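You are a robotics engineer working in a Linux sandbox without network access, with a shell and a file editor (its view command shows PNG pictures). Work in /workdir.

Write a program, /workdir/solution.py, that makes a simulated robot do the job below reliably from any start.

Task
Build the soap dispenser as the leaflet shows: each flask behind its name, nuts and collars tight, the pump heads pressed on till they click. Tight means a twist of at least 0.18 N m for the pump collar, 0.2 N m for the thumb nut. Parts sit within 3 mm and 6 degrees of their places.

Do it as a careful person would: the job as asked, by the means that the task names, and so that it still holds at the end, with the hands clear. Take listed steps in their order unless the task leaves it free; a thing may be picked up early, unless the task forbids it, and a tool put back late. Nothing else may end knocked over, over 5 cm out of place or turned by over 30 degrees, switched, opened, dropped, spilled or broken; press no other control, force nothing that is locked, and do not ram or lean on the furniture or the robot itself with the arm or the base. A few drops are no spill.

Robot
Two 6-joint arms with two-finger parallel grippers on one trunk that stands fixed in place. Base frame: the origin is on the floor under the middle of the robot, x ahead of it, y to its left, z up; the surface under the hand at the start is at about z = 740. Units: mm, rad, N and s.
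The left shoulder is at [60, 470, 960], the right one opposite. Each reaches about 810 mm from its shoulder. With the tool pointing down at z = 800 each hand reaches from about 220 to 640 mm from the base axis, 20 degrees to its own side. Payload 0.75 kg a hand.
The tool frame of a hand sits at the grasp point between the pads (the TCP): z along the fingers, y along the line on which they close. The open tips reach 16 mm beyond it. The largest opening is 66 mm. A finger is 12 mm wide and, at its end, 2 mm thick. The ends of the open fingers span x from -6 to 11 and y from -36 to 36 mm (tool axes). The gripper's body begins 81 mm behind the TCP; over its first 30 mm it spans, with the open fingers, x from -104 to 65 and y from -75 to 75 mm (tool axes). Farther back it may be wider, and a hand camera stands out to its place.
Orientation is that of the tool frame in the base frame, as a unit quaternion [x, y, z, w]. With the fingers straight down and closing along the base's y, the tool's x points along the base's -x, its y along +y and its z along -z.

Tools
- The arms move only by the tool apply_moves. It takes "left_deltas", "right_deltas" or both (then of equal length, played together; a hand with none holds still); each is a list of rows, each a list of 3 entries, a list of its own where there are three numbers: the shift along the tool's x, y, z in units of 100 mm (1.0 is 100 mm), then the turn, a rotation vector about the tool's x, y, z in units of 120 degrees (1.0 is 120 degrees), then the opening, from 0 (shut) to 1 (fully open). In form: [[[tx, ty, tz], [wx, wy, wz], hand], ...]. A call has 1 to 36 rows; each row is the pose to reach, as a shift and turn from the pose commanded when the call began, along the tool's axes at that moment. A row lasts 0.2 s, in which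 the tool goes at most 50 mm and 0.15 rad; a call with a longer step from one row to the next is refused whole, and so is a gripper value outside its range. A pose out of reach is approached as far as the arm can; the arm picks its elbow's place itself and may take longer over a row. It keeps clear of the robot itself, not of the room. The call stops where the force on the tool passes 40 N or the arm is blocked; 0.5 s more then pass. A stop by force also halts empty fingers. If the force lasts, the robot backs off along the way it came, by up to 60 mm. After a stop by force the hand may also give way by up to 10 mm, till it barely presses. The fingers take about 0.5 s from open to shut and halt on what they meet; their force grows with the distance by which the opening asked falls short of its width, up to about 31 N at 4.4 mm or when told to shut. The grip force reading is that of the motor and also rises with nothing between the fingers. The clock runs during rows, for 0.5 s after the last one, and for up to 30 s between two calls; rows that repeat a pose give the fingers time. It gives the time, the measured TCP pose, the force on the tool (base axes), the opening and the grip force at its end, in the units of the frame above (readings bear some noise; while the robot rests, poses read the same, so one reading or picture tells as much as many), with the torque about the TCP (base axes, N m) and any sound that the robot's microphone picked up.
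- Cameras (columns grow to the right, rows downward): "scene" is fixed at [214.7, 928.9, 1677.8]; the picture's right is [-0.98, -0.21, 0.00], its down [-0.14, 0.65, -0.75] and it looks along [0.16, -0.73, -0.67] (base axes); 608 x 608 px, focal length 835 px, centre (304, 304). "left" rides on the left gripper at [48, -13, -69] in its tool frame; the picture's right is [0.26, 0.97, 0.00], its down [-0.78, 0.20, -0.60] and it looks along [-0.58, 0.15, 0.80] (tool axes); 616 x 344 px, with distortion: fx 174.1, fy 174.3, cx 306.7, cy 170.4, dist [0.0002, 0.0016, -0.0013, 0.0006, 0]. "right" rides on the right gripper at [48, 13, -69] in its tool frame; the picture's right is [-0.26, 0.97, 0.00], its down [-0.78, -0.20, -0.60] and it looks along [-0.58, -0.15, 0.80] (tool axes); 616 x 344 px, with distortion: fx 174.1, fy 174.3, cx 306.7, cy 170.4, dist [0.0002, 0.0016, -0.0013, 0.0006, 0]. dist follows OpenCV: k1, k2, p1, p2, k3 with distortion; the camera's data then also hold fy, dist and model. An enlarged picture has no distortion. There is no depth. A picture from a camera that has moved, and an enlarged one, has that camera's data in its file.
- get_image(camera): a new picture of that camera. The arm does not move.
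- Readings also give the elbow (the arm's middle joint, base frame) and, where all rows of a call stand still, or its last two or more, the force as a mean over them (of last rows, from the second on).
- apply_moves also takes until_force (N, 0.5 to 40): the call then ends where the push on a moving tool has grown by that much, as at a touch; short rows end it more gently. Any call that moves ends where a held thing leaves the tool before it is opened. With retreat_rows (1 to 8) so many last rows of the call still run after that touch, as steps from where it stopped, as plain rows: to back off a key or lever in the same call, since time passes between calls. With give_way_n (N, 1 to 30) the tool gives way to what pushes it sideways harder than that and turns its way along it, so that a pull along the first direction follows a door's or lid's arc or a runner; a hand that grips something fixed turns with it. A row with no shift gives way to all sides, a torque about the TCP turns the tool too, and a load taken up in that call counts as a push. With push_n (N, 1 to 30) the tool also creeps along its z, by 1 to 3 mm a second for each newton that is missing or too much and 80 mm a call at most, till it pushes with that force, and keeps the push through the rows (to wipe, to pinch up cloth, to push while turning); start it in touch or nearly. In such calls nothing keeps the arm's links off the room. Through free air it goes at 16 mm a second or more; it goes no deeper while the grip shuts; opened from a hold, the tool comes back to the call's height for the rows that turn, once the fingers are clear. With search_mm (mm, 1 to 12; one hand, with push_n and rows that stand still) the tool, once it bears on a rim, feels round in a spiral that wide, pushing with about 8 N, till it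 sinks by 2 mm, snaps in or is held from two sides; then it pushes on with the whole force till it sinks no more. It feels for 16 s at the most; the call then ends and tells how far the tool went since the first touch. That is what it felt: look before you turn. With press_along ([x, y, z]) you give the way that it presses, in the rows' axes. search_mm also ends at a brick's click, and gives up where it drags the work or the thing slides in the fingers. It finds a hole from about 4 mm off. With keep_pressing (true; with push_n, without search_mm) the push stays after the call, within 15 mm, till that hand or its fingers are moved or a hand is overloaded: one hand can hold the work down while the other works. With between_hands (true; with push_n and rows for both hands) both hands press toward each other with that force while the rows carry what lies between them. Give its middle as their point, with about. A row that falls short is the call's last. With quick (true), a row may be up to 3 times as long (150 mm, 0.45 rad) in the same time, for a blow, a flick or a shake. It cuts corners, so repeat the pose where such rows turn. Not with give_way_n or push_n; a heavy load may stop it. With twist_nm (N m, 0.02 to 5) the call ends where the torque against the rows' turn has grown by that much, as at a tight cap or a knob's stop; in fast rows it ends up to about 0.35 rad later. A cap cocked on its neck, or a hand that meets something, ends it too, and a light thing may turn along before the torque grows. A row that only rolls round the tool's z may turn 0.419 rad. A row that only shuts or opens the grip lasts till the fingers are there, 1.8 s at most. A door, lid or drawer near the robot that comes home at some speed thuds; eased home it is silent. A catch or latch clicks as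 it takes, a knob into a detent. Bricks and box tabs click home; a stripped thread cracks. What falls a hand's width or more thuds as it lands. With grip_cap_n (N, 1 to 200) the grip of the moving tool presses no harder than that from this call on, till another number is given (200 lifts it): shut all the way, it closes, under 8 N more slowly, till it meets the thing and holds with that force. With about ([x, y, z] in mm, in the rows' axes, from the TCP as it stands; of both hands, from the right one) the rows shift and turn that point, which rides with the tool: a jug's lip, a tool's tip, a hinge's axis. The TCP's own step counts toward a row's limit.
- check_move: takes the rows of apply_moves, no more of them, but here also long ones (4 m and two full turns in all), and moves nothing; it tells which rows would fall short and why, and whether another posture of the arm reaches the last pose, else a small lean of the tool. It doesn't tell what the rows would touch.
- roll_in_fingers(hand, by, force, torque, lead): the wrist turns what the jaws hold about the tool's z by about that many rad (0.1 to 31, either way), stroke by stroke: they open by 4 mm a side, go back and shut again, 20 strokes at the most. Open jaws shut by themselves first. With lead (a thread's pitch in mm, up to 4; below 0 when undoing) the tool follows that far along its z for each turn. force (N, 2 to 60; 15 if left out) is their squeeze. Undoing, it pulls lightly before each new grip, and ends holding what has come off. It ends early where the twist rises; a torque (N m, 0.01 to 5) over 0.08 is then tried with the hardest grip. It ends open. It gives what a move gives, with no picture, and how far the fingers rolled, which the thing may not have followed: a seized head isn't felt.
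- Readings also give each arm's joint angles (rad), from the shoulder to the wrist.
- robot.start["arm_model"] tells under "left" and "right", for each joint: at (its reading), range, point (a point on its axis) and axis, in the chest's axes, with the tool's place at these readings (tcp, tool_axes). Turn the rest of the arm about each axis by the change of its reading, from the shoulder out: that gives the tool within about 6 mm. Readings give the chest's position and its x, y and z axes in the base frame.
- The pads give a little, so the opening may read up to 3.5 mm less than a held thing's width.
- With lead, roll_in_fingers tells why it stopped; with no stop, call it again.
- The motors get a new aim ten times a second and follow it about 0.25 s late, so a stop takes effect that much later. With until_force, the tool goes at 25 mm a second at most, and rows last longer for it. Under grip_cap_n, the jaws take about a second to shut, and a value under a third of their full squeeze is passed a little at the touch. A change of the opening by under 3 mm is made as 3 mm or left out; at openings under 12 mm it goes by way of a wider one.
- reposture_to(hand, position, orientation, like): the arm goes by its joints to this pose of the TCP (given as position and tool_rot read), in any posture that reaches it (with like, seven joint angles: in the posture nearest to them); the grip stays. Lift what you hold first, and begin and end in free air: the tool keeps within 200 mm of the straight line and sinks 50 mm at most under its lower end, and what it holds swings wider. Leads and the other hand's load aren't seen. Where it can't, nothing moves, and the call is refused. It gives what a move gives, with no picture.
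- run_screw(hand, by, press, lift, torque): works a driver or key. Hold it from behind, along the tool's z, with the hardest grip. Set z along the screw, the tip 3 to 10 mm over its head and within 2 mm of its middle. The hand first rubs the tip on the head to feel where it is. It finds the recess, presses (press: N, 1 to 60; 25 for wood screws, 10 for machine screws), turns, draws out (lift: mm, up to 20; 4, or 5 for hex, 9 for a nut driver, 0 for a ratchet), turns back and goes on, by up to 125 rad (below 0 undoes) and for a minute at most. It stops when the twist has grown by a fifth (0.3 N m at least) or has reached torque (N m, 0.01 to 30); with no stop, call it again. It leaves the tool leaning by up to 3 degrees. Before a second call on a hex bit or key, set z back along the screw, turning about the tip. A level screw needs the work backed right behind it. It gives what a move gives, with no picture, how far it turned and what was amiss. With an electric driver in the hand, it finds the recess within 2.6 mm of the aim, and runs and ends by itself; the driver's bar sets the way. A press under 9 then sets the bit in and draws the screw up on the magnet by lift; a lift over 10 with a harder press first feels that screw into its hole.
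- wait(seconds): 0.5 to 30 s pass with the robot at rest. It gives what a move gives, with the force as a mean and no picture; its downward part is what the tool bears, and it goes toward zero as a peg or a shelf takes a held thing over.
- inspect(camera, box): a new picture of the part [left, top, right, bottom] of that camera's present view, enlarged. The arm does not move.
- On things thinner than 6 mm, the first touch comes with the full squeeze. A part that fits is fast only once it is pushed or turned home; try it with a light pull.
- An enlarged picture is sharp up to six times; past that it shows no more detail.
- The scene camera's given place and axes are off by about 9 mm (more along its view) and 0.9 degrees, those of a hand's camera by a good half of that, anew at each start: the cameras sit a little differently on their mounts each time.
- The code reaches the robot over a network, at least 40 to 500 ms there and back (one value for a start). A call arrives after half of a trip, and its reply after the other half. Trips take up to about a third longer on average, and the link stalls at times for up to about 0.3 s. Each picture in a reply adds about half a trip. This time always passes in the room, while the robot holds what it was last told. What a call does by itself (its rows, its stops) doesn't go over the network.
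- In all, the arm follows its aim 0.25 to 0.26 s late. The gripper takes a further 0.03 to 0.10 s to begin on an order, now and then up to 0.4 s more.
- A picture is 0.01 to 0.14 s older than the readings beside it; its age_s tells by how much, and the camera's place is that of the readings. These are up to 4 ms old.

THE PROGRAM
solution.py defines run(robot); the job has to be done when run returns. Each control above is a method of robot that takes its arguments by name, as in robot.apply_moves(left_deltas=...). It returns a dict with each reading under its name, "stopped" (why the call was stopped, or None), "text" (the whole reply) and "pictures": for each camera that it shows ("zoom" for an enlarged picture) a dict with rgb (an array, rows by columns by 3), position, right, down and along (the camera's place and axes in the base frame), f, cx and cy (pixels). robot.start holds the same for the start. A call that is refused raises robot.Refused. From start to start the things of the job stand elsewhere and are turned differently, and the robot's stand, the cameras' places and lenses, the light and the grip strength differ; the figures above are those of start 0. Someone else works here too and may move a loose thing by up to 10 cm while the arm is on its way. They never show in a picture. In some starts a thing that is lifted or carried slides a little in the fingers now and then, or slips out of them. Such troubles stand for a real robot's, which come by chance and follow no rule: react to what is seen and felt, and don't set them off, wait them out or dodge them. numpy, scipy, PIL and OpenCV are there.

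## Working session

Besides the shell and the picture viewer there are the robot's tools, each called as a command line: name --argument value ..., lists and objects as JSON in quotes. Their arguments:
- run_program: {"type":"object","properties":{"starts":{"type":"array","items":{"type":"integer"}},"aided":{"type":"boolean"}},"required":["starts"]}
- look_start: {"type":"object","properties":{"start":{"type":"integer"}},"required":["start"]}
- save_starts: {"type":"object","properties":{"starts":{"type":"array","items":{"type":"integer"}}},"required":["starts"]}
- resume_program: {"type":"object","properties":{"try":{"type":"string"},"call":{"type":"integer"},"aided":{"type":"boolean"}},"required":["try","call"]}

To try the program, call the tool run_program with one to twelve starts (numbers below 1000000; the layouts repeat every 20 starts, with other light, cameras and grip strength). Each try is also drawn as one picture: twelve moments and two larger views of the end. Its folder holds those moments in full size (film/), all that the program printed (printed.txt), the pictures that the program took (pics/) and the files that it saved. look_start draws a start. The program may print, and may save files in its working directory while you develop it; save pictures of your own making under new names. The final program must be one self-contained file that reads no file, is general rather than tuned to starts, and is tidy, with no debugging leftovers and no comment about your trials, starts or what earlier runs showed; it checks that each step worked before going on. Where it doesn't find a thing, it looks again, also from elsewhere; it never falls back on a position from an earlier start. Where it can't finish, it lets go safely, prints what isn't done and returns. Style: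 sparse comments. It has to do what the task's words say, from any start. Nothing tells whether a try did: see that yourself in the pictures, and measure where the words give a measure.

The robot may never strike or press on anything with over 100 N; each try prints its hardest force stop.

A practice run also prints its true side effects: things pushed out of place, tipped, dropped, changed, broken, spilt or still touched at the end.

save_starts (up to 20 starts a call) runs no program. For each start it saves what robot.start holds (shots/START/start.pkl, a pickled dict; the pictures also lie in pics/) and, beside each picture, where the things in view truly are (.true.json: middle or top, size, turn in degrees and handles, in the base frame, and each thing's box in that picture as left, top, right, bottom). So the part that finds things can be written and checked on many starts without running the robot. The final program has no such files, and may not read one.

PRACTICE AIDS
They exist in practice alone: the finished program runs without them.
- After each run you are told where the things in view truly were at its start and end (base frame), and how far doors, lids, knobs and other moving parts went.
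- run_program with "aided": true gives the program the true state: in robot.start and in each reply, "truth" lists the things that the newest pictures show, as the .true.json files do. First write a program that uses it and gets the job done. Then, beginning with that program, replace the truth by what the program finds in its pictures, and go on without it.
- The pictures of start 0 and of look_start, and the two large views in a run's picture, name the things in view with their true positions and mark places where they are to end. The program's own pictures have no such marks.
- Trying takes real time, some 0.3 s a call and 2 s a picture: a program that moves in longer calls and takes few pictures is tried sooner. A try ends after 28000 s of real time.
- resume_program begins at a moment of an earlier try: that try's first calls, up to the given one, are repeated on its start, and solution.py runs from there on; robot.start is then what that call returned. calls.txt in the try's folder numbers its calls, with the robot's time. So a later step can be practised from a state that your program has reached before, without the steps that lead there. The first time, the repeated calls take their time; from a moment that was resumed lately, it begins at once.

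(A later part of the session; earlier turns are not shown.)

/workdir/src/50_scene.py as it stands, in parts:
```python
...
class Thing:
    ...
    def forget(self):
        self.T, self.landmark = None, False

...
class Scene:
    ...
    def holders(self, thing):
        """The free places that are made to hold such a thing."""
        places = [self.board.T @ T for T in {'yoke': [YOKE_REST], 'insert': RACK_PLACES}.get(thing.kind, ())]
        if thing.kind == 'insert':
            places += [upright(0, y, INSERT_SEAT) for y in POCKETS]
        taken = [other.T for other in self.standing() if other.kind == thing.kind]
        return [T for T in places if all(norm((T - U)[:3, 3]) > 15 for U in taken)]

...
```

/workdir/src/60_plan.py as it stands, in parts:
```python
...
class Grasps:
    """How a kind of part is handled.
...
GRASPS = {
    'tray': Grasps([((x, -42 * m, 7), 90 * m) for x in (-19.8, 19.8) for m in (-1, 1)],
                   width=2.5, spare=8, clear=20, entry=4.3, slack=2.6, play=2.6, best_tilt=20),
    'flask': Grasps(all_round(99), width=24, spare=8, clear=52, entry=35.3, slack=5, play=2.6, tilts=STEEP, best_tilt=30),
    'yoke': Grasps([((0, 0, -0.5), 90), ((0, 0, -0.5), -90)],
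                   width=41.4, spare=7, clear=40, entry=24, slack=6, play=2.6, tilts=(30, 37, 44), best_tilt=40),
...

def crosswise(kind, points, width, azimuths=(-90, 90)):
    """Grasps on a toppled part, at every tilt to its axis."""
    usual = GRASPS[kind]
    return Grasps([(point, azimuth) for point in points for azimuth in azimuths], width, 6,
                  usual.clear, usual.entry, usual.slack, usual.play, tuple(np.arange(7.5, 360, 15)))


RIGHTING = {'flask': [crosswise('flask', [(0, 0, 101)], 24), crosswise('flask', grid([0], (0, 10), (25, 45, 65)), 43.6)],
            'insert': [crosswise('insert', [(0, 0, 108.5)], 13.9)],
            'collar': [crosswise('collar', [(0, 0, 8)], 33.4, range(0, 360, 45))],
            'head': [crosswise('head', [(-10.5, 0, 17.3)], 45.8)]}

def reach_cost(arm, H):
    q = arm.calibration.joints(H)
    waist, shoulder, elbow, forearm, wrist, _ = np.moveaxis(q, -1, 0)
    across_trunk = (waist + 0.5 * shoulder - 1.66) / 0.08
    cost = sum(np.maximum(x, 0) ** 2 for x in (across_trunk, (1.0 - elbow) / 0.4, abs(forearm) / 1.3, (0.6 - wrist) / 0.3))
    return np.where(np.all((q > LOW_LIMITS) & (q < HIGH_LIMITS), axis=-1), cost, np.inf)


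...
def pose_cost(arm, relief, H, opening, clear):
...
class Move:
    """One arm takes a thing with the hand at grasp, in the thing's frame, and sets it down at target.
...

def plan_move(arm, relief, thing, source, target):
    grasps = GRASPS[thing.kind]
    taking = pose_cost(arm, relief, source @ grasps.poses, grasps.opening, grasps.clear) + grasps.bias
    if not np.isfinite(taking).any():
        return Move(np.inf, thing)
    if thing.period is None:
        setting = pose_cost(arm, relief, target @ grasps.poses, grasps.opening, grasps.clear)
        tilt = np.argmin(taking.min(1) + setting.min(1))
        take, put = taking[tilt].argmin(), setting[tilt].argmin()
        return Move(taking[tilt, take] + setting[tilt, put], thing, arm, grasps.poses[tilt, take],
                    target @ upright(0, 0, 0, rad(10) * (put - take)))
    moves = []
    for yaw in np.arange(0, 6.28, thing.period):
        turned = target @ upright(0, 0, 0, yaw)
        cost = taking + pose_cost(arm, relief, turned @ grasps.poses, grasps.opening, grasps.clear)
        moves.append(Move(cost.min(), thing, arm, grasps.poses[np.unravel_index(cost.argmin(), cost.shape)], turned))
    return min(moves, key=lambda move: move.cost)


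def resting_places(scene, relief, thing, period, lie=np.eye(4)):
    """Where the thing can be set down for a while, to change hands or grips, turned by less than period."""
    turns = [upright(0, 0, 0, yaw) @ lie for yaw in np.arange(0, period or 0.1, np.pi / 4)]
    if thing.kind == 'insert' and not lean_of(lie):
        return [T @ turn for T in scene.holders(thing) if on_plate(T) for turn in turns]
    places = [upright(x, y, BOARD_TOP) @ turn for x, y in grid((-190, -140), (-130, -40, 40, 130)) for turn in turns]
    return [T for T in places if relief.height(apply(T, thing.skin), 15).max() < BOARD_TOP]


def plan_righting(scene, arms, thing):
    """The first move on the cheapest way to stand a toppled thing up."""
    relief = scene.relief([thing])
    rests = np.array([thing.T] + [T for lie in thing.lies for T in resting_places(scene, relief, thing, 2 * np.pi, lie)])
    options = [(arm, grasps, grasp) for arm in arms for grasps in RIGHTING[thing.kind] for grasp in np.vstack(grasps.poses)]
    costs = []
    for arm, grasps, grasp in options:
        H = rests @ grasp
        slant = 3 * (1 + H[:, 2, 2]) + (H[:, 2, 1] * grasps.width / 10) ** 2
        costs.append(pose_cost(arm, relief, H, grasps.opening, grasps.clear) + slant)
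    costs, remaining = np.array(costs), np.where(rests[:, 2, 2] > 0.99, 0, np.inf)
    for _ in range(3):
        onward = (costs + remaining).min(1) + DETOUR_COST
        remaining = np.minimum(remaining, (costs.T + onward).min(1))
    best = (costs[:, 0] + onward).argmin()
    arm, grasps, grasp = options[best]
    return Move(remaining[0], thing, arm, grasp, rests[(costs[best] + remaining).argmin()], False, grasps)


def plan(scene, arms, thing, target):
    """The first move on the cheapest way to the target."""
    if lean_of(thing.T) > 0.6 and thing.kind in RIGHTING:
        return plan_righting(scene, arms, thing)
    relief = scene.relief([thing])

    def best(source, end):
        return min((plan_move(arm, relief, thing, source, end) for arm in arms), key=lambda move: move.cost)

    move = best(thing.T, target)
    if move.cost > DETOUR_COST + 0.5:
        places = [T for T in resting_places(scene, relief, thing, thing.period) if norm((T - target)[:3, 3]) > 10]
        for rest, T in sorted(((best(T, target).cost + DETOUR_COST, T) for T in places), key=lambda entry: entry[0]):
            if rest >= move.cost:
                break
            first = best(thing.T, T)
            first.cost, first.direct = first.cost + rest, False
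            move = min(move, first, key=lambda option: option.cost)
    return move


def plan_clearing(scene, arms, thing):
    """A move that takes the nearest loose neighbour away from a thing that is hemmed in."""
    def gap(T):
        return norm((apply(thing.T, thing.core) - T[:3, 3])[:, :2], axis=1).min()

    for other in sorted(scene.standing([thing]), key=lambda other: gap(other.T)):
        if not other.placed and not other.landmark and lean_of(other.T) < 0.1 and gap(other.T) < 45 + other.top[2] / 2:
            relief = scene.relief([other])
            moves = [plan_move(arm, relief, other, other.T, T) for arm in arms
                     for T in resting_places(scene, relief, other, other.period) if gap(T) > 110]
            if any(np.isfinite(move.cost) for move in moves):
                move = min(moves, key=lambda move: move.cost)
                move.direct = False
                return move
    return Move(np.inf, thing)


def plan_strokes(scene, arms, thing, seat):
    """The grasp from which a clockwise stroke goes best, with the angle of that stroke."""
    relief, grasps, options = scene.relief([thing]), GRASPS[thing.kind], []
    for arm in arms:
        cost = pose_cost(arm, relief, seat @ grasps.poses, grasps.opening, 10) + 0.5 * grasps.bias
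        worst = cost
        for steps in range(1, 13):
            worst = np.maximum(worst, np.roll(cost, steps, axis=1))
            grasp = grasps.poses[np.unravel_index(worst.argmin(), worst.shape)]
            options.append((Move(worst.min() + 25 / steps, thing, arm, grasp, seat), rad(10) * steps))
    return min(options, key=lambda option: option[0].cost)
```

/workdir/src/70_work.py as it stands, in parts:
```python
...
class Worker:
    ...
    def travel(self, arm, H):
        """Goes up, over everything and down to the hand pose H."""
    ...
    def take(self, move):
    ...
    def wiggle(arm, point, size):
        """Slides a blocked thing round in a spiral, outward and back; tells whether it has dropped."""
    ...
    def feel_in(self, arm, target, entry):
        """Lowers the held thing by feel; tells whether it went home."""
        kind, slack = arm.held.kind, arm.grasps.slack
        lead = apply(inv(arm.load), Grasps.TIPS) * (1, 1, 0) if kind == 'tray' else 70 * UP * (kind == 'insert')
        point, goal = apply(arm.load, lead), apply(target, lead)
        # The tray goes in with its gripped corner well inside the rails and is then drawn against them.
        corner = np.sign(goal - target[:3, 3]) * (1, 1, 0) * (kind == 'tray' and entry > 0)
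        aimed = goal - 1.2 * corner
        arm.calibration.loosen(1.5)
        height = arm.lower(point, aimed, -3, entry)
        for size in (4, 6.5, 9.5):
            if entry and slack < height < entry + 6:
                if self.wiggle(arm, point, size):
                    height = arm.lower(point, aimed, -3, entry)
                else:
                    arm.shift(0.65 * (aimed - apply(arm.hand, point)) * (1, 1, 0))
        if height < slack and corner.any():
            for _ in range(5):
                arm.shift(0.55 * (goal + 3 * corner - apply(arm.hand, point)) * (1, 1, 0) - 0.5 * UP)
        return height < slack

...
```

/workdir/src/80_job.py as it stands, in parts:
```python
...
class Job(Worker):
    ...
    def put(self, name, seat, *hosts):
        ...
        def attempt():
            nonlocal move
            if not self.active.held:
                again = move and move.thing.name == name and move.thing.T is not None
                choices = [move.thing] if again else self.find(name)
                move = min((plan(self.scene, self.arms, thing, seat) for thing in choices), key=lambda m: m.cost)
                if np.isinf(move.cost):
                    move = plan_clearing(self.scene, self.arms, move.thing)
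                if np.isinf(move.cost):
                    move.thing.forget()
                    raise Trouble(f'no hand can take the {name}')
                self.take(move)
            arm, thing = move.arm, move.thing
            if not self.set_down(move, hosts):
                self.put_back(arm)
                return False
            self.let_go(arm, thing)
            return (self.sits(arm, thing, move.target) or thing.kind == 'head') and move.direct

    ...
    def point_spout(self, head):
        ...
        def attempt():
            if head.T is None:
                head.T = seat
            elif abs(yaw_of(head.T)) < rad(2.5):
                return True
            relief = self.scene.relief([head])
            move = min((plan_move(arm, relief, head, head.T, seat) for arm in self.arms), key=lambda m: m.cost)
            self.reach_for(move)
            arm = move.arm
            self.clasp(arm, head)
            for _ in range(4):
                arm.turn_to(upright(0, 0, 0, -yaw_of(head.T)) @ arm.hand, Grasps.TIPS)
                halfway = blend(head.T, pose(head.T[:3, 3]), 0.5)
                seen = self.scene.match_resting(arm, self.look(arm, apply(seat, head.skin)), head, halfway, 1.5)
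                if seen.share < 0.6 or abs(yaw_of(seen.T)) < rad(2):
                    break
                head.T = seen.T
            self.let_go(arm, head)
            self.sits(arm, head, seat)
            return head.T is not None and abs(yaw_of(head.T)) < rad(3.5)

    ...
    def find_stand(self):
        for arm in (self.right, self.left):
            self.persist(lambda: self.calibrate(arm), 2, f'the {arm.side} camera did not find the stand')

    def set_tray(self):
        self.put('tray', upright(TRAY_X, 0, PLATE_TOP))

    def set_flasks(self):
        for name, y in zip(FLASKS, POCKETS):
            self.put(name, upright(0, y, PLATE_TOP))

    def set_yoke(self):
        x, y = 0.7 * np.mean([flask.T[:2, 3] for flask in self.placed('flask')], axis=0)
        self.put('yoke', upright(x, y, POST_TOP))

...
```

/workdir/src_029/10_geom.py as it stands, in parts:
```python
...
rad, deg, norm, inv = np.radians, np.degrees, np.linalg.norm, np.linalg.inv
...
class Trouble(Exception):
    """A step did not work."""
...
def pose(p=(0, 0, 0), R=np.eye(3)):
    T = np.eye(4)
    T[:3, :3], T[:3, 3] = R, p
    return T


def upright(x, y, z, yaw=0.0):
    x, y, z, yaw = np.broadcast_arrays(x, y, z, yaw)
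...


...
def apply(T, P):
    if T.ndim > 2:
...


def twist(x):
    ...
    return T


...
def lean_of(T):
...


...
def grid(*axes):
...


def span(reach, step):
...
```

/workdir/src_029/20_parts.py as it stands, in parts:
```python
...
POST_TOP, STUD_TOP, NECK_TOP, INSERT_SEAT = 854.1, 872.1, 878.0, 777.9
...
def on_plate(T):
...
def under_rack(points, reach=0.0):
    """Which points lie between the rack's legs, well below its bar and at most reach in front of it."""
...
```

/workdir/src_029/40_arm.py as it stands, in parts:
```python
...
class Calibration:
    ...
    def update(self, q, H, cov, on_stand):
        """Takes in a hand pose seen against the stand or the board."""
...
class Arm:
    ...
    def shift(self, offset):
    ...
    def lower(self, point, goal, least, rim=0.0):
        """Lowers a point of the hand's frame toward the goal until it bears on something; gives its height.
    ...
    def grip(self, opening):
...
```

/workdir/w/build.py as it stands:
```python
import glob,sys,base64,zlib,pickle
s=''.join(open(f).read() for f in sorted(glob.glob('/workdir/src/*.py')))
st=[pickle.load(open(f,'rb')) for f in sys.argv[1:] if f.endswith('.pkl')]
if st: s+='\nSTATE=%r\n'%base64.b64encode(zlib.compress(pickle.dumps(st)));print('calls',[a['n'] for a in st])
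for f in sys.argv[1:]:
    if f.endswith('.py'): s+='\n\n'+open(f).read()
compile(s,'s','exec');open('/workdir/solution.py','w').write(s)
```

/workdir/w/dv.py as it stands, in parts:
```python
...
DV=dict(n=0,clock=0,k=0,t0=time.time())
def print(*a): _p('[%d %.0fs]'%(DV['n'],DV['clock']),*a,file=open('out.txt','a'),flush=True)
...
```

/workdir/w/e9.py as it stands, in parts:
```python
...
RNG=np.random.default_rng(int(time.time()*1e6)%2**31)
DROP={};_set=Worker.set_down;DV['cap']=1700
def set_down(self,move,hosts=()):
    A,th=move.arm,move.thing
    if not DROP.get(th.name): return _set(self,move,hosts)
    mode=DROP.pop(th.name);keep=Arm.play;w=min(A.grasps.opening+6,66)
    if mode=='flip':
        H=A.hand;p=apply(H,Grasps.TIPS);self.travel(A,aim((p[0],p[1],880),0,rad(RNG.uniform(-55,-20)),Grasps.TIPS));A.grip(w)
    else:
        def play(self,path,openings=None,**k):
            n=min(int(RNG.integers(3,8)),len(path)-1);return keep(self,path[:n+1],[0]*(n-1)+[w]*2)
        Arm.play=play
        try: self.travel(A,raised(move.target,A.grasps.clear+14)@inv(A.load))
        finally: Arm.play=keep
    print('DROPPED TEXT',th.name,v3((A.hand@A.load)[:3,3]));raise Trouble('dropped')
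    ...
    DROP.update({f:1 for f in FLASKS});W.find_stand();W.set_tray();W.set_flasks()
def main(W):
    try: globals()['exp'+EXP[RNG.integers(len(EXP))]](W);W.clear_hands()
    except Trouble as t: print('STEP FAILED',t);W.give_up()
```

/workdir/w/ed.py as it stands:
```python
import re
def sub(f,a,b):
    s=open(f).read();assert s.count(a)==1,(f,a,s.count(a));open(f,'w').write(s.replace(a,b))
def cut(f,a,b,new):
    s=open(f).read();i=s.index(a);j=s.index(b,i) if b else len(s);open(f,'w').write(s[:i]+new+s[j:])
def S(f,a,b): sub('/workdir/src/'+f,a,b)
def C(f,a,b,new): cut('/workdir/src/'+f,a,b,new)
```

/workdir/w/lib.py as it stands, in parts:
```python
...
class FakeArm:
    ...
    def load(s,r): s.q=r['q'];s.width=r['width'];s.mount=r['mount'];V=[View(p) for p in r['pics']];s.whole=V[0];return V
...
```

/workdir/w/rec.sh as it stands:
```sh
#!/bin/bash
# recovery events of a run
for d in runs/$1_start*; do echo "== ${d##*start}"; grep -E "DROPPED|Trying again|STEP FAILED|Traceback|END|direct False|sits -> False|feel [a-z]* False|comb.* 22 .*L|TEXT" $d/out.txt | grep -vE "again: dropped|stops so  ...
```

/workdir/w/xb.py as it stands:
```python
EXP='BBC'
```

```bash
cd /workdir; cat > /tmp/p6.py <<'EOF'
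exec(open('/workdir/w/ed.py').read())
f='60_plan.py'
C(f,"def crosswise(","def reach_cost",'''def any_tilt(kind, points, width, azimuths=(-90, 90)):
    usual = GRASPS[kind]
    return Grasps([(point, azimuth) for point in points for azimuth in azimuths], width, 6,
                  usual.clear, usual.entry, usual.slack, usual.play, tuple(np.arange(7.5, 360, 15)))


# Grasps for parts that have toppled or lie awkwardly.
RESCUE = {'tray': [any_tilt('tray', grid((-19.8, 19.8), (-42, 0, 42), [7]), 2.5)],
          'flask': [any_tilt('flask', [(0, 0, 101)], 24), any_tilt('flask', grid([0], (0, 10), (25, 45, 65)), 43.6)],
          'yoke': [any_tilt('yoke', grid([0], span(60, 20), [-0.5]), 41.4)],
          'nut': [any_tilt('nut', [(0, 0, 6)], 26.3, range(0, 360, 45))],
          'insert': [any_tilt('insert', [(0, 0, 108.5)], 13.9)],
          'collar': [any_tilt('collar', [(0, 0, 8)], 33.4, range(0, 360, 45))],
          'head': [any_tilt('head', [(-10.5, 0, 17.3)], 45.8)]}


''')
S(f,"""    if thing.kind == 'insert' and not lean_of(lie):
        return [T @ turn for T in scene.holders(thing) if on_plate(T) for turn in turns]
""","""    if thing.kind in ('insert', 'yoke') and not lean_of(lie):
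        return [T @ turn for T in scene.holders(thing) if not under_rack(T[:3, 3], 5) for turn in turns]
""")
t=open('/workdir/src/'+f).read();i=t.index("def plan_righting(");j=t.index("def plan(scene");body=t[i:j];t=t[:i]+t[j:]
body=body.replace("plan_righting","plan_rescue").replace("to stand a toppled thing up","to get the thing upright to a free place").replace("RIGHTING","RESCUE")
body=body.replace("""        costs.append(pose_cost(arm, relief, H, grasps.opening, grasps.clear) + slant)
""","""        lever = norm(apply(grasp, Grasps.TIPS) - thing.middle) / 40
        costs.append(pose_cost(arm, relief, H, grasps.opening, grasps.clear) + slant + lever)
""").replace("np.where(rests[:, 2, 2] > 0.99, 0, np.inf)","np.r_[np.inf, np.where(rests[1:, 2, 2] > 0.99, 0, np.inf)]")
t=t.replace("def plan_clearing(",body+"def plan_clearing(");open('/workdir/src/'+f,'w').write(t)
S(f,"""def plan(scene, arms, thing, target):
    \"\"\"The first move on the cheapest way to the target.\"\"\"
    if lean_of(thing.T) > 0.6 and thing.kind in RIGHTING:
        return plan_righting(scene, arms, thing)
""","""def plan_way(scene, arms, thing, target):
    \"\"\"The first move on the cheapest way to the target with the usual grasps.\"\"\"
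    if lean_of(thing.T) > 0.6:
        return Move(np.inf, thing)
""")
S(f,"def plan_strokes(",'''def plan(scene, arms, things, target):
    """The best move toward having one of the things at the target, if there is any."""
    for planner in (lambda *known: plan_way(*known, target), plan_rescue, plan_clearing):
        move = cheapest(planner(scene, arms, thing) for thing in things)
        if np.isfinite(move.cost):
            return move
    return None


def plan_strokes(''')
S(f,"def plan_move(",'''def cheapest(moves):
    return min(moves, key=lambda move: move.cost)


def plan_move(''')
S(f,"""turned))
    return min(moves, key=lambda move: move.cost)""","""turned))
    return cheapest(moves)""")
S(f,"min((plan_move(arm, relief, thing, source, end) for arm in arms), key=lambda move: move.cost)","cheapest(plan_move(arm, relief, thing, source, end) for arm in arms)")
S(f,"min(move, first, key=lambda option: option.cost)","cheapest([move, first])")
S(f,"move = min(moves, key=lambda move: move.cost)","move = cheapest(moves)")
C('80_job.py',"                move = min((plan(self.scene","                self.take(move)",'''                move = plan(self.scene, self.arms, choices, seat)
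                if move is None:
                    for thing in choices:
                        thing.forget()
                    raise Trouble(f'no hand can take the {name}')
''')
S('80_job.py',"min((plan_move(arm, relief, head, head.T, seat) for arm in self.arms), key=lambda m: m.cost)","cheapest(plan_move(arm, relief, head, head.T, seat) for arm in self.arms)")
C('70_work.py',"        height = arm.lower(point, aimed, -3, entry)\n        for size","        if height < slack and corner.any()",'''        height, sizes = arm.lower(point, aimed, -3, entry), [4, 6.5, 9.5]
        while sizes and entry and slack < height < entry + 6:
            before = height
            if self.wiggle(arm, point, sizes[0]):
                height = arm.lower(point, aimed, -3, entry)
            else:
                arm.shift(0.65 * (aimed - apply(arm.hand, point)) * (1, 1, 0))
            if height > before - 2.5:
                del sizes[0]
''')
EOF
python3 /tmp/p6.py; cat > /tmp/r4.py <<'EOF'
exec(open('/workdir/w/lib.py').read())
st=pickle.load(open('/workdir/runs/029_start97/ck_set_flasks.pkl','rb'));S=Scene()
for t,d in zip(S.things,st['things']): t.__dict__.update(d)
arms=[FakeArm('left'),FakeArm('right')]
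for a,d in zip(arms,st['arms']): a.calibration.__dict__.update(d['cal'])
th=S.things[4];tl=lambda H:deg(np.arctan2(-H[2,0],-H[2,2]))
for x,y,z,yaw,lean in((-106,101,762,-26,-7),(-140,0,752,0,0),(-130,150,752,-40,0),(-120,-20,752,5,0),(-60,200,752,80,0),(60,0,752,0,0)):
    th.T=upright(x,y,z,rad(yaw))@twist([0,0,0,rad(lean),0,0]);t0=time.time();m=plan(S,arms,[th],upright(0,0,POST_TOP))
    print(x,y,m and (round(m.cost,1),m.arm.side,m.direct,apply(m.grasp,Grasps.TIPS).round(),round(tl(th.T@m.grasp)),m.target[:3,3]),round(time.time()-t0))
EOF
python3 /tmp/r4.py; grep -n "plan" w/mock.py w/e*.py w/dv.py | cut -c1-90 | head
```

```text
-106 101 (np.float64(5.4), 'left', False, array([  0., -40.,  -0.]), 16, array([-205.3,    0. ,  764. ])) 1
-140 0 (np.float64(11.7), 'left', True, array([ 0.,  0., -0.]), 37, array([  0. ,   0. , 854.1])) 0
-130 150 (np.float64(9.6), 'left', True, array([ 0.,  0., -0.]), 44, array([  0. ,   0. , 854.1])) 0
-120 -20 None 1
-60 200 (np.float64(12.2), 'left', True, array([ 0.,  0., -0.]), 44, array([  0. ,   0. , 854.1])) 0
60 0 None 1
w/e3.py:8:        m,d=plan(S,W.arms,th,T,.9*(name=='nut'))
w/e5.py:7:        m,d=plan(S,W.arms,th,T)
w/e5.py:23:    m,ang=plan_strokes(S,W.arms,th,seat);A=m.arm;print('strokes',A.side,deg(azi
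w/e8.py:27:            m=plan(S,W.arms,t,SEATS[t.kind])
```

```bash
cd /workdir; cat > /tmp/p7.py <<'EOF'
exec(open('/workdir/w/ed.py').read())
f='/workdir/w/e9.py'
sub(f,"    if not DROP.get(th.name):","    if not DROP.get(th.name) or DROP[th.name]=='late' and not move.direct:")
sub(f,"    if mode=='flip':","""    if mode=='late':
        self.travel(A,pose((-RNG.uniform(15,110),RNG.uniform(-30,30),A.grasps.clear+14))@move.target@inv(A.load));A.grip(w+4)
        if not DV.get('second'): DV['second']=1;DROP[th.name]='late'
    elif mode=='flip':""")
sub(f,"def main(W):","""def expD(W):
    DROP.update({'tray':1,'yoke':'late'});W.find_stand();W.set_tray();W.set_flasks();W.set_yoke()
def main(W):""")
EOF
python3 /tmp/p7.py; echo "EXP='D'" > w/xb.py; python3 w/build.py && timeout 500 python3 w/mock.py 5 2>&1 | tail -2; python3 w/build.py w/dv.py w/e9.py w/xb.py
```

```text
The soap dispenser is built.
sim 1175 s, cpu 26 s
```

run_program --starts '[56,57,58,59,60,61]'

```text
start 56: the program ran to its end; ended at 440 s after 340 calls; force stops 0; side effects: none; picture: runs/030_start56/film.png
truly, at the start (base frame, mm): shampoo flask middle [444.0, 199.0, 809.0], turned 55.0 degrees; pump insert middle [528.0, -177.0, 821.0], turned -89.0 degrees; body wash flask middle [514.0, 263.0, 809.0], turned -88.0 degrees; pump insert middle [529.0, -232.0, 821.0], turned -89.0 degrees; lotion flask middle [423.0, 301.0, 809.0], turned -82.0 degrees; pump insert middle [530.0, -287.0, 821.0], turned -89.0 degrees; locking yoke middle [284.0, 8.0, 766.0], turned -89.0 degrees; drip tray middle [319.0, 249.0, 761.0], turned -89.0 degrees; pump collar middle [442.0, -169.0, 760.0], turned -89.0 degrees; pump head middle [362.0, -170.0, 763.0], turned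 -89.0 degrees; pump collar middle [441.0, -248.0, 760.0], turned -177.0 degrees; pump head middle [363.0, -233.0, 763.0], turned -89.0 degrees; pump collar middle [445.0, -295.0, 760.0], turned -89.0 degrees; pump head middle [364.0, -296.0, 763.0], turned -89.0 degrees; thumb nut middle [288.0, -192.0, 758.0], turned -89.0 degrees; thumb nut middle [289.0, -262.0, 758.0], turned -89.0 degrees
truly, at the end (base frame, mm): shampoo flask middle [488.0, 72.0, 821.0], turned -90.0 degrees; pump insert middle [528.0, -177.0, 821.0], turned -89.0 degrees; body wash flask middle [489.0, 12.0, 821.0], turned -90.0 degrees; pump insert middle [529.0, -232.0, 821.0], turned -89.0 degrees; lotion flask middle [490.0, -49.0, 821.0], turned 91.0 degrees; pump insert middle [530.0, -287.0, 821.0], turned -89.0 degrees; locking yoke middle [377.0, 24.0, 754.0], turned -89.0 degrees; drip tray middle [430.0, 10.0, 773.0], turned 91.0 degrees; pump collar middle [442.0, -169.0, 760.0], turned -89.0 degrees; pump head middle [362.0, -170.0, 763.0], turned -89.0 degrees; pump collar middle [441.0, -248.0, 760.0], turned -177.0 degrees; pump head middle [363.0, -233.0, 763.0], turned -89.0 degrees; pump collar middle [445.0, -295.0, 760.0], turned -89.0 degrees; pump head middle [364.0, -296.0, 763.0], turned -89.0 degrees; thumb nut middle [288.0, -192.0, 758.0], turned -89.0 degrees; thumb nut middle [289.0, -262.0, 758.0], turned -89.0 degrees

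start 57: the program ran to its end; ended at 612 s after 423 calls; force stops 0; side effects: none; picture: runs/030_start57/film.png
truly, at the start (base frame, mm): shampoo flask middle [491.0, 218.0, 809.0], turned -93.0 degrees; pump insert middle [598.0, -169.0, 821.0], turned -88.0 degrees; body wash flask middle [580.0, 271.0, 809.0], turned -87.0 degrees; pump insert middle [600.0, -224.0, 821.0], turned -88.0 degrees; lotion flask middle [489.0, 308.0, 809.0], turned -81.0 degrees; pump insert middle [602.0, -279.0, 821.0], turned -88.0 degrees; locking yoke middle [353.0, 14.0, 766.0], turned -88.0 degrees; drip tray middle [414.0, 195.0, 761.0], turned 89.0 degrees; pump collar middle [513.0, -161.0, 760.0], turned -88.0 degrees; pump head middle [446.0, -161.0, 763.0], turned -34.0 degrees; pump collar middle [515.0, -224.0, 760.0], turned -88.0 degrees; pump head middle [434.0, -227.0, 763.0], turned -88.0 degrees; pump collar middle [517.0, -287.0, 760.0], turned -88.0 degrees; pump head middle [436.0, -290.0, 763.0], turned -88.0 degrees; thumb nut middle [359.0, -186.0, 758.0], turned -88.0 degrees; thumb nut middle [370.0, -275.0, 758.0], turned 167.0 degrees
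truly, at the end (base frame, mm): shampoo flask middle [556.0, 79.0, 821.0], turned 2.0 degrees; pump insert middle [598.0, -169.0, 821.0], turned -88.0 degrees; body wash flask middle [557.0, 20.0, 821.0], turned -88.0 degrees; pump insert middle [600.0, -224.0, 821.0], turned -88.0 degrees; lotion flask middle [559.0, -41.0, 821.0], turned 2.0 degrees; pump insert middle [602.0, -279.0, 821.0], turned -88.0 degrees; locking yoke middle [353.0, 8.0, 758.0], turned -178.0 degrees; drip tray middle [498.0, 19.0, 773.0], turned -88.0 degrees; pump collar middle [513.0, -161.0, 760.0], turned -88.0 degrees; pump head middle [446.0, -161.0, 763.0], turned -34.0 degrees; pump collar middle [515.0, -224.0, 760.0], turned -88.0 degrees; pump head middle [434.0, -227.0, 763.0], turned -88.0 degrees; pump collar middle [517.0, -287.0, 760.0], turned -88.0 degrees; pump head middle [436.0, -290.0, 763.0], turned -88.0 degrees; thumb nut middle [359.0, -186.0, 758.0], turned -88.0 degrees; thumb nut middle [370.0, -275.0, 758.0], turned 167.0 degrees

start 58: the program ran to its end; ended at 1116 s after 914 calls; force stops 0; side effects: none; picture: runs/030_start58/film.png
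truly, at the start (base frame, mm): shampoo flask middle [484.0, 257.0, 809.0], turned -100.0 degrees; pump insert middle [545.0, -139.0, 821.0], turned -95.0 degrees; body wash flask middle [588.0, 289.0, 809.0], turned 172.0 degrees; pump insert middle [540.0, -194.0, 821.0], turned -95.0 degrees; lotion flask middle [507.0, 331.0, 809.0], turned 13.0 degrees; pump insert middle [536.0, -249.0, 821.0], turned -95.0 degrees; locking yoke middle [322.0, 70.0, 766.0], turned -95.0 degrees; drip tray middle [413.0, 240.0, 761.0], turned -93.0 degrees; pump collar middle [461.0, -122.0, 760.0], turned -95.0 degrees; pump head middle [381.0, -115.0, 763.0], turned -95.0 degrees; pump collar middle [456.0, -185.0, 760.0], turned -95.0 degrees; pump head middle [375.0, -178.0, 763.0], turned -95.0 degrees; pump collar middle [450.0, -248.0, 760.0], turned -95.0 degrees; pump head middle [397.0, -242.0, 763.0], turned 7.0 degrees; thumb nut middle [305.0, -129.0, 758.0], turned -95.0 degrees; thumb nut middle [305.0, -210.0, 758.0], turned 101.0 degrees
truly, at the end (base frame, mm): shampoo flask middle [532.0, 112.0, 821.0], turned -5.0 degrees; pump insert middle [545.0, -139.0, 821.0], turned -95.0 degrees; body wash flask middle [527.0, 52.0, 821.0], turned 175.0 degrees; pump insert middle [541.0, -194.0, 821.0], turned -95.0 degrees; lotion flask middle [522.0, -7.0, 821.0], turned 85.0 degrees; pump insert middle [536.0, -249.0, 821.0], turned -95.0 degrees; locking yoke middle [414.0, 38.0, 754.0], turned 85.0 degrees; drip tray middle [468.0, 59.0, 773.0], turned 85.0 degrees; pump collar middle [461.0, -122.0, 760.0], turned -95.0 degrees; pump head middle [381.0, -115.0, 763.0], turned -95.0 degrees; pump collar middle [456.0, -185.0, 760.0], turned -95.0 degrees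; pump head middle [376.0, -178.0, 763.0], turned -95.0 degrees; pump collar middle [451.0, -248.0, 760.0], turned -95.0 degrees; pump head middle [397.0, -241.0, 763.0], turned 7.0 degrees; thumb nut middle [305.0, -135.0, 758.0], turned -94.0 degrees; thumb nut middle [305.0, -210.0, 758.0], turned 101.0 degrees

start 59: the program ran to its end; ended at 1186 s after 763 calls; force stops 0; side effects: none; picture: runs/030_start59/film.png
truly, at the start (base frame, mm): shampoo flask middle [501.0, 321.0, 809.0], turned -92.0 degrees; pump insert middle [614.0, -64.0, 821.0], turned -87.0 degrees; body wash flask middle [588.0, 375.0, 809.0], turned -86.0 degrees; pump insert middle [617.0, -119.0, 821.0], turned -87.0 degrees; lotion flask middle [496.0, 411.0, 809.0], turned -80.0 degrees; pump insert middle [620.0, -174.0, 821.0], turned -87.0 degrees; locking yoke middle [365.0, 114.0, 766.0], turned -87.0 degrees; drip tray middle [358.0, 356.0, 761.0], turned 77.0 degrees; pump collar middle [529.0, -58.0, 760.0], turned -87.0 degrees; pump head middle [448.0, -62.0, 763.0], turned -87.0 degrees; pump collar middle [532.0, -121.0, 760.0], turned -87.0 degrees; pump head middle [451.0, -125.0, 763.0], turned -87.0 degrees; pump collar middle [535.0, -184.0, 760.0], turned -87.0 degrees; pump head middle [449.0, -188.0, 763.0], turned 70.0 degrees; thumb nut middle [375.0, -86.0, 758.0], turned -87.0 degrees; thumb nut middle [378.0, -156.0, 758.0], turned -87.0 degrees
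truly, at the end (base frame, mm): shampoo flask middle [568.0, 183.0, 821.0], turned 3.0 degrees; pump insert middle [614.0, -64.0, 821.0], turned -87.0 degrees; body wash flask middle [570.0, 124.0, 821.0], turned -87.0 degrees; pump insert middle [617.0, -119.0, 821.0], turned -87.0 degrees; lotion flask middle [573.0, 64.0, 821.0], turned 93.0 degrees; pump insert middle [620.0, -174.0, 821.0], turned -87.0 degrees; locking yoke middle [467.0, 94.0, 763.0], turned 95.0 degrees; drip tray middle [511.0, 122.0, 773.0], turned 94.0 degrees; pump collar middle [529.0, -58.0, 760.0], turned -87.0 degrees; pump head middle [448.0, -62.0, 763.0], turned -87.0 degrees; pump collar middle [532.0, -121.0, 760.0], turned -87.0 degrees; pump head middle [451.0, -125.0, 763.0], turned -87.0 degrees; pump collar middle [535.0, -184.0, 760.0], turned -87.0 degrees; pump head middle [449.0, -188.0, 763.0], turned 70.0 degrees; thumb nut middle [424.0, 248.0, 758.0], turned 140.0 degrees; thumb nut middle [434.0, 79.0, 758.0], turned 124.0 degrees

start 60: the program ran to its end; ended at 539 s after 398 calls; force stops 0; side effects: none; picture: runs/030_start60/film.png
truly, at the start (base frame, mm): shampoo flask middle [415.0, 245.0, 809.0], turned -93.0 degrees; pump insert middle [525.0, -141.0, 821.0], turned -88.0 degrees; body wash flask middle [503.0, 299.0, 809.0], turned -87.0 degrees; pump insert middle [527.0, -196.0, 821.0], turned -88.0 degrees; lotion flask middle [400.0, 317.0, 809.0], turned -16.0 degrees; pump insert middle [529.0, -251.0, 821.0], turned -88.0 degrees; locking yoke middle [278.0, 40.0, 766.0], turned -88.0 degrees; drip tray middle [309.0, 281.0, 761.0], turned -88.0 degrees; pump collar middle [440.0, -134.0, 760.0], turned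 -88.0 degrees; pump head middle [359.0, -137.0, 763.0], turned -88.0 degrees; pump collar middle [442.0, -197.0, 760.0], turned -88.0 degrees; pump head middle [361.0, -200.0, 763.0], turned -88.0 degrees; pump collar middle [444.0, -260.0, 760.0], turned -88.0 degrees; pump head middle [364.0, -263.0, 763.0], turned -88.0 degrees; thumb nut middle [286.0, -160.0, 758.0], turned -88.0 degrees; thumb nut middle [288.0, -230.0, 758.0], turned -88.0 degrees
truly, at the end (base frame, mm): shampoo flask middle [481.0, 107.0, 821.0], turned 92.0 degrees; pump insert middle [525.0, -141.0, 821.0], turned -88.0 degrees; body wash flask middle [483.0, 47.0, 821.0], turned -88.0 degrees; lotion flask middle [484.0, -12.0, 821.0], turned 92.0 degrees; locking yoke middle [482.0, 48.0, 857.0], turned -88.0 degrees; drip tray middle [423.0, 46.0, 773.0], turned 92.0 degrees; pump collar middle [440.0, -134.0, 760.0], turned -88.0 degrees; pump head middle [359.0, -137.0, 763.0], turned -88.0 degrees; pump collar middle [442.0, -197.0, 760.0], turned -88.0 degrees; pump head middle [361.0, -200.0, 763.0], turned -88.0 degrees; pump collar middle [444.0, -260.0, 760.0], turned -88.0 degrees; pump head middle [364.0, -263.0, 763.0], turned -88.0 degrees; thumb nut middle [286.0, -160.0, 758.0], turned -88.0 degrees; thumb nut middle [288.0, -230.0, 758.0], turned -88.0 degrees

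start 61: the program ran to its end; ended at 605 s after 383 calls; force stops 0; side effects: none; picture: runs/030_start61/film.png
truly, at the start (base frame, mm): shampoo flask middle [497.0, 306.0, 809.0], turned -96.0 degrees; pump insert middle [584.0, -85.0, 821.0], turned -91.0 degrees; body wash flask middle [588.0, 355.0, 809.0], turned -90.0 degrees; pump insert middle [583.0, -140.0, 821.0], turned -91.0 degrees; lotion flask middle [499.0, 396.0, 809.0], turned -84.0 degrees; pump insert middle [582.0, -195.0, 821.0], turned -91.0 degrees; locking yoke middle [348.0, 109.0, 766.0], turned -91.0 degrees; drip tray middle [365.0, 331.0, 761.0], turned 44.0 degrees; pump collar middle [499.0, -74.0, 760.0], turned -91.0 degrees; pump head middle [419.0, -72.0, 763.0], turned -91.0 degrees; pump collar middle [498.0, -137.0, 760.0], turned -91.0 degrees; pump head middle [417.0, -135.0, 763.0], turned -91.0 degrees; pump collar middle [497.0, -200.0, 760.0], turned -91.0 degrees; pump head middle [416.0, -198.0, 763.0], turned -91.0 degrees; thumb nut middle [324.0, -86.0, 758.0], turned -178.0 degrees; thumb nut middle [342.0, -160.0, 758.0], turned -91.0 degrees
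truly, at the end (base frame, mm): shampoo flask middle [555.0, 165.0, 821.0], turned -1.0 degrees; pump insert middle [584.0, -85.0, 821.0], turned -91.0 degrees; body wash flask middle [553.0, 105.0, 821.0], turned -91.0 degrees; pump insert middle [583.0, -140.0, 821.0], turned -91.0 degrees; lotion flask middle [551.0, 45.0, 821.0], turned 89.0 degrees; pump insert middle [582.0, -195.0, 821.0], turned -91.0 degrees; locking yoke middle [348.0, 109.0, 754.0], turned 134.0 degrees; drip tray middle [494.0, 107.0, 773.0], turned -91.0 degrees; pump collar middle [499.0, -74.0, 760.0], turned -91.0 degrees; pump head middle [419.0, -72.0, 763.0], turned -91.0 degrees; pump collar middle [498.0, -137.0, 760.0], turned -91.0 degrees; pump head middle [417.0, -135.0, 763.0], turned -91.0 degrees; pump collar middle [497.0, -200.0, 760.0], turned -91.0 degrees; pump head middle [416.0, -198.0, 763.0], turned -91.0 degrees; thumb nut middle [324.0, -86.0, 758.0], turned -178.0 degrees; thumb nut middle [342.0, -160.0, 758.0], turned -91.0 degrees
```

```bash
cd /workdir; w/rec.sh 030 72 17 | grep -v "comb.*0\.[67][0-9]/"; for s in 56 57 61; do tail -4 runs/030_start$s/out.txt | head -2| cut -c1-160; done
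```

```text
== 56
[54s] DROPPED tray -142 221 914.7
[71s] comb 0.87/433 -155 231 755 L2
[288s] DROPPED yoke -111 12 908.8
[315s] comb 0.99/645 -112 14 754 L0
[315s] Trying again: no hand can take the yoke
[426s] STEP FAILED the yoke did not go into its place
[440s] END real 839 moves 487 pics 157
== 57
[56s] DROPPED tray -141 180 922.8
[74s] comb 0.92/444 -141 181 759 L4
[280s] DROPPED yoke -25 12 910.0
[308s] comb 0.98/685 -163 16 761 L3
[332s] DROPPED yoke -90 1 906.7
[360s] comb 0.86/551 -130 2 754 L0
[360s] yoke right cost 18  tilt 30 az 90 at -130 2 752.0
[407s] sits -> False yoke 4 -1 -1 -0 0 0.6
[417s]  yoke is not where it was
[603s] STEP FAILED the yoke did not go into its place
[612s] END real 1133 moves 681 pics 216
== 58
[62s] DROPPED tray -112 170 927.2
[82s] comb 0.90/457 -125 173 759 L1
[308s] DROPPED yoke -84 5 907.4
[336s] comb 0.85/560 -127 5 755 L0
[336s] yoke left cost 11  tilt 7 az -88 at -127 5 752.4
[394s]  yoke is not where it was
[443s] DROPPED yoke -109 -25 904.6
[471s] comb 0.85/542 -108 -24 754 L26
[471s] Trying again: no hand can take the yoke
[567s] nut right cost 0  tilt 30 az -90 at -205 -200 752.0
[611s]   feel nut False |0 -3 10 f1|1 -1 6 f2|2 2 6 f3|2 3 6 f5 rot -0 0
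[620s]   feel nut False |-1 -1 13 f1|-0 -0 6 f2|0 1 5 f3|0 1 5 f4|1 4 5 
[629s]   feel nut False |-0 0 16 f2|-1 -1 6 f2|-1 0 6 f5|-0 1 6 f7 rot 0
[639s]   feel nut False |1 1 17 f2|1 0 8 f3|0 0 5 f2|1 0 5 f6|1 1 5 f6 r
[648s]   feel nut False |-0 -0 14 f2|-0 -1 5 f4|-0 -0 5 f5|0 0 5 f6 rot 
[658s]   feel nut False |-0 0 14 f2|-0 1 6 f1|-0 3 6 f1|-0 3 5 f5|-0 3 5
[658s] put_back
== 59
[53s] DROPPED tray -168 219 916.0
[68s] comb 0.98/494 -189 233 758 L2
[268s] DROPPED yoke -25 -20 906.1
[378s] comb 0.97/74 87 -199 747 L10
[596s] nut left cost 0  tilt 30 az -60 at -205 -198 752.0
[646s] nut right cost 0  tilt 30 az -160 at -204 -269 752.0
[684s] Trying again: no hand can take the yoke
[1170s] STEP FAILED the yoke did not go into its place
[1186s] END real 2201 moves 758 pics 723
== 60
[61s] DROPPED tray -139 207 924.0
[80s] comb 0.83/395 -140 206 762 L3
[316s] DROPPED yoke -18 30 908.4
[382s] comb 0.99/675 -123 30 760 L10
[409s] DROPPED yoke -67 5 901.9
[436s] comb 0.99/673 -71 4 784 L0
[436s] yoke right cost 18  tilt 53 az 88 at -71 4 781.6
[539s] END real 1009 moves 671 pics 171
== 61
[70s] DROPPED tray -123 146 919.0
[92s] comb 0.97/490 -155 190 765 L7
[361s] DROPPED yoke -86 -19 911.4
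[397s] comb 0.95/634 -126 -19 754 L0
[397s] yoke left cost 12  tilt 7 az -92 at -126 -19 752.0
[455s] Trying again: no hand can take the yoke
[585s] STEP FAILED the yoke did not go into its place
[605s] END real 1080 moves 630 pics 239
[337 426s] Trying again: no hand can take the yoke
[337 426s] STEP FAILED the yoke did not go into its place
[420 603s] Trying again: the yoke is not where it was
[420 603s] STEP FAILED the yoke did not go into its place
[380 585s] Trying again: no hand can take the yoke
[380 585s] STEP FAILED the yoke did not go into its place
```

```bash
cd /workdir; grep -h "comb yoke" runs/030_start59/out.txt | head -9 | sed 's/\.[0-9] / /g' | cut -c1-110; grep -hE "match yoke 0\.[7-9]|match yoke 1" runs/030_start5[89]/out.txt | awk '{split($5,a,"/"); if ($(NF-2)<-225 || $(NF-2)>40) print $5,$(NF-2),$(NF-1),$NF}' | head -8; ls runs/030_start59/pics | grep -c png; n=$(grep -m1 "comb yoke" runs/030_start59/out.txt | sed 's/^\[\([0-9]*\) .*/\1/'); sed -n "$((n-8)),$((n))p" runs/030_start59/calls.txt | cut -c1-90
```

```text
[262 280s] comb yoke right -150 -30 760 200 0.66/440 -259 127 752 L8
[269 301s] comb yoke right -259 127 752 22 
[277 316s] comb yoke left -150 30 760 200 0.68/424 -258 -118 752 L1 | 0.68/401 -258 -97 752 L1
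[284 338s] comb yoke left -258 -118 752 22 0.69/446 -256 -93 741 L27 | 0.67/443 -256 -114 742 L27 | 0.66/434 -
[291 346s] comb yoke left -258 -97 752 22 0.69/446 -257 -77 742 L26 | 0.70/434 -257 -45 742 L26 | 0.69/421 -25
[299 360s] comb yoke right -20 -245 790 200 0.73/225 107 -233 749 L41 | 0.73/224 106 -234 751 L40 | 0.73/221 1
[306 378s] comb yoke right 107 -233 749 22 0.97/74 87 -199 747 L10
[313 383s] comb yoke right 106 -234 751 22 
[320 390s] comb yoke right -130 -240 760 200 0.66/471 -100 -85 763 L25
0.70/482 -259.4 -175.6 740.0
0.71/482 -259.9 -219.2 740.0
0.71/475 -259.2 -224.5 740.0
0.70/461 -259.2 -192.8 740.0
0.71/464 -258.7 -215.9 740.0
0.70/468 -259.5 -215.2 740.0
0.70/486 -261.0 130.9 740.0
0.71/473 -258.8 -223.7 740.0
472
254 272.1 s apply_moves
255 275.7 s apply_moves
256 280.2 s apply_moves
257 280.3 s inspect
258 280.4 s inspect
259 294.8 s inspect
260 295.9 s inspect
261 297.2 s inspect
262 298.4 s inspect
```

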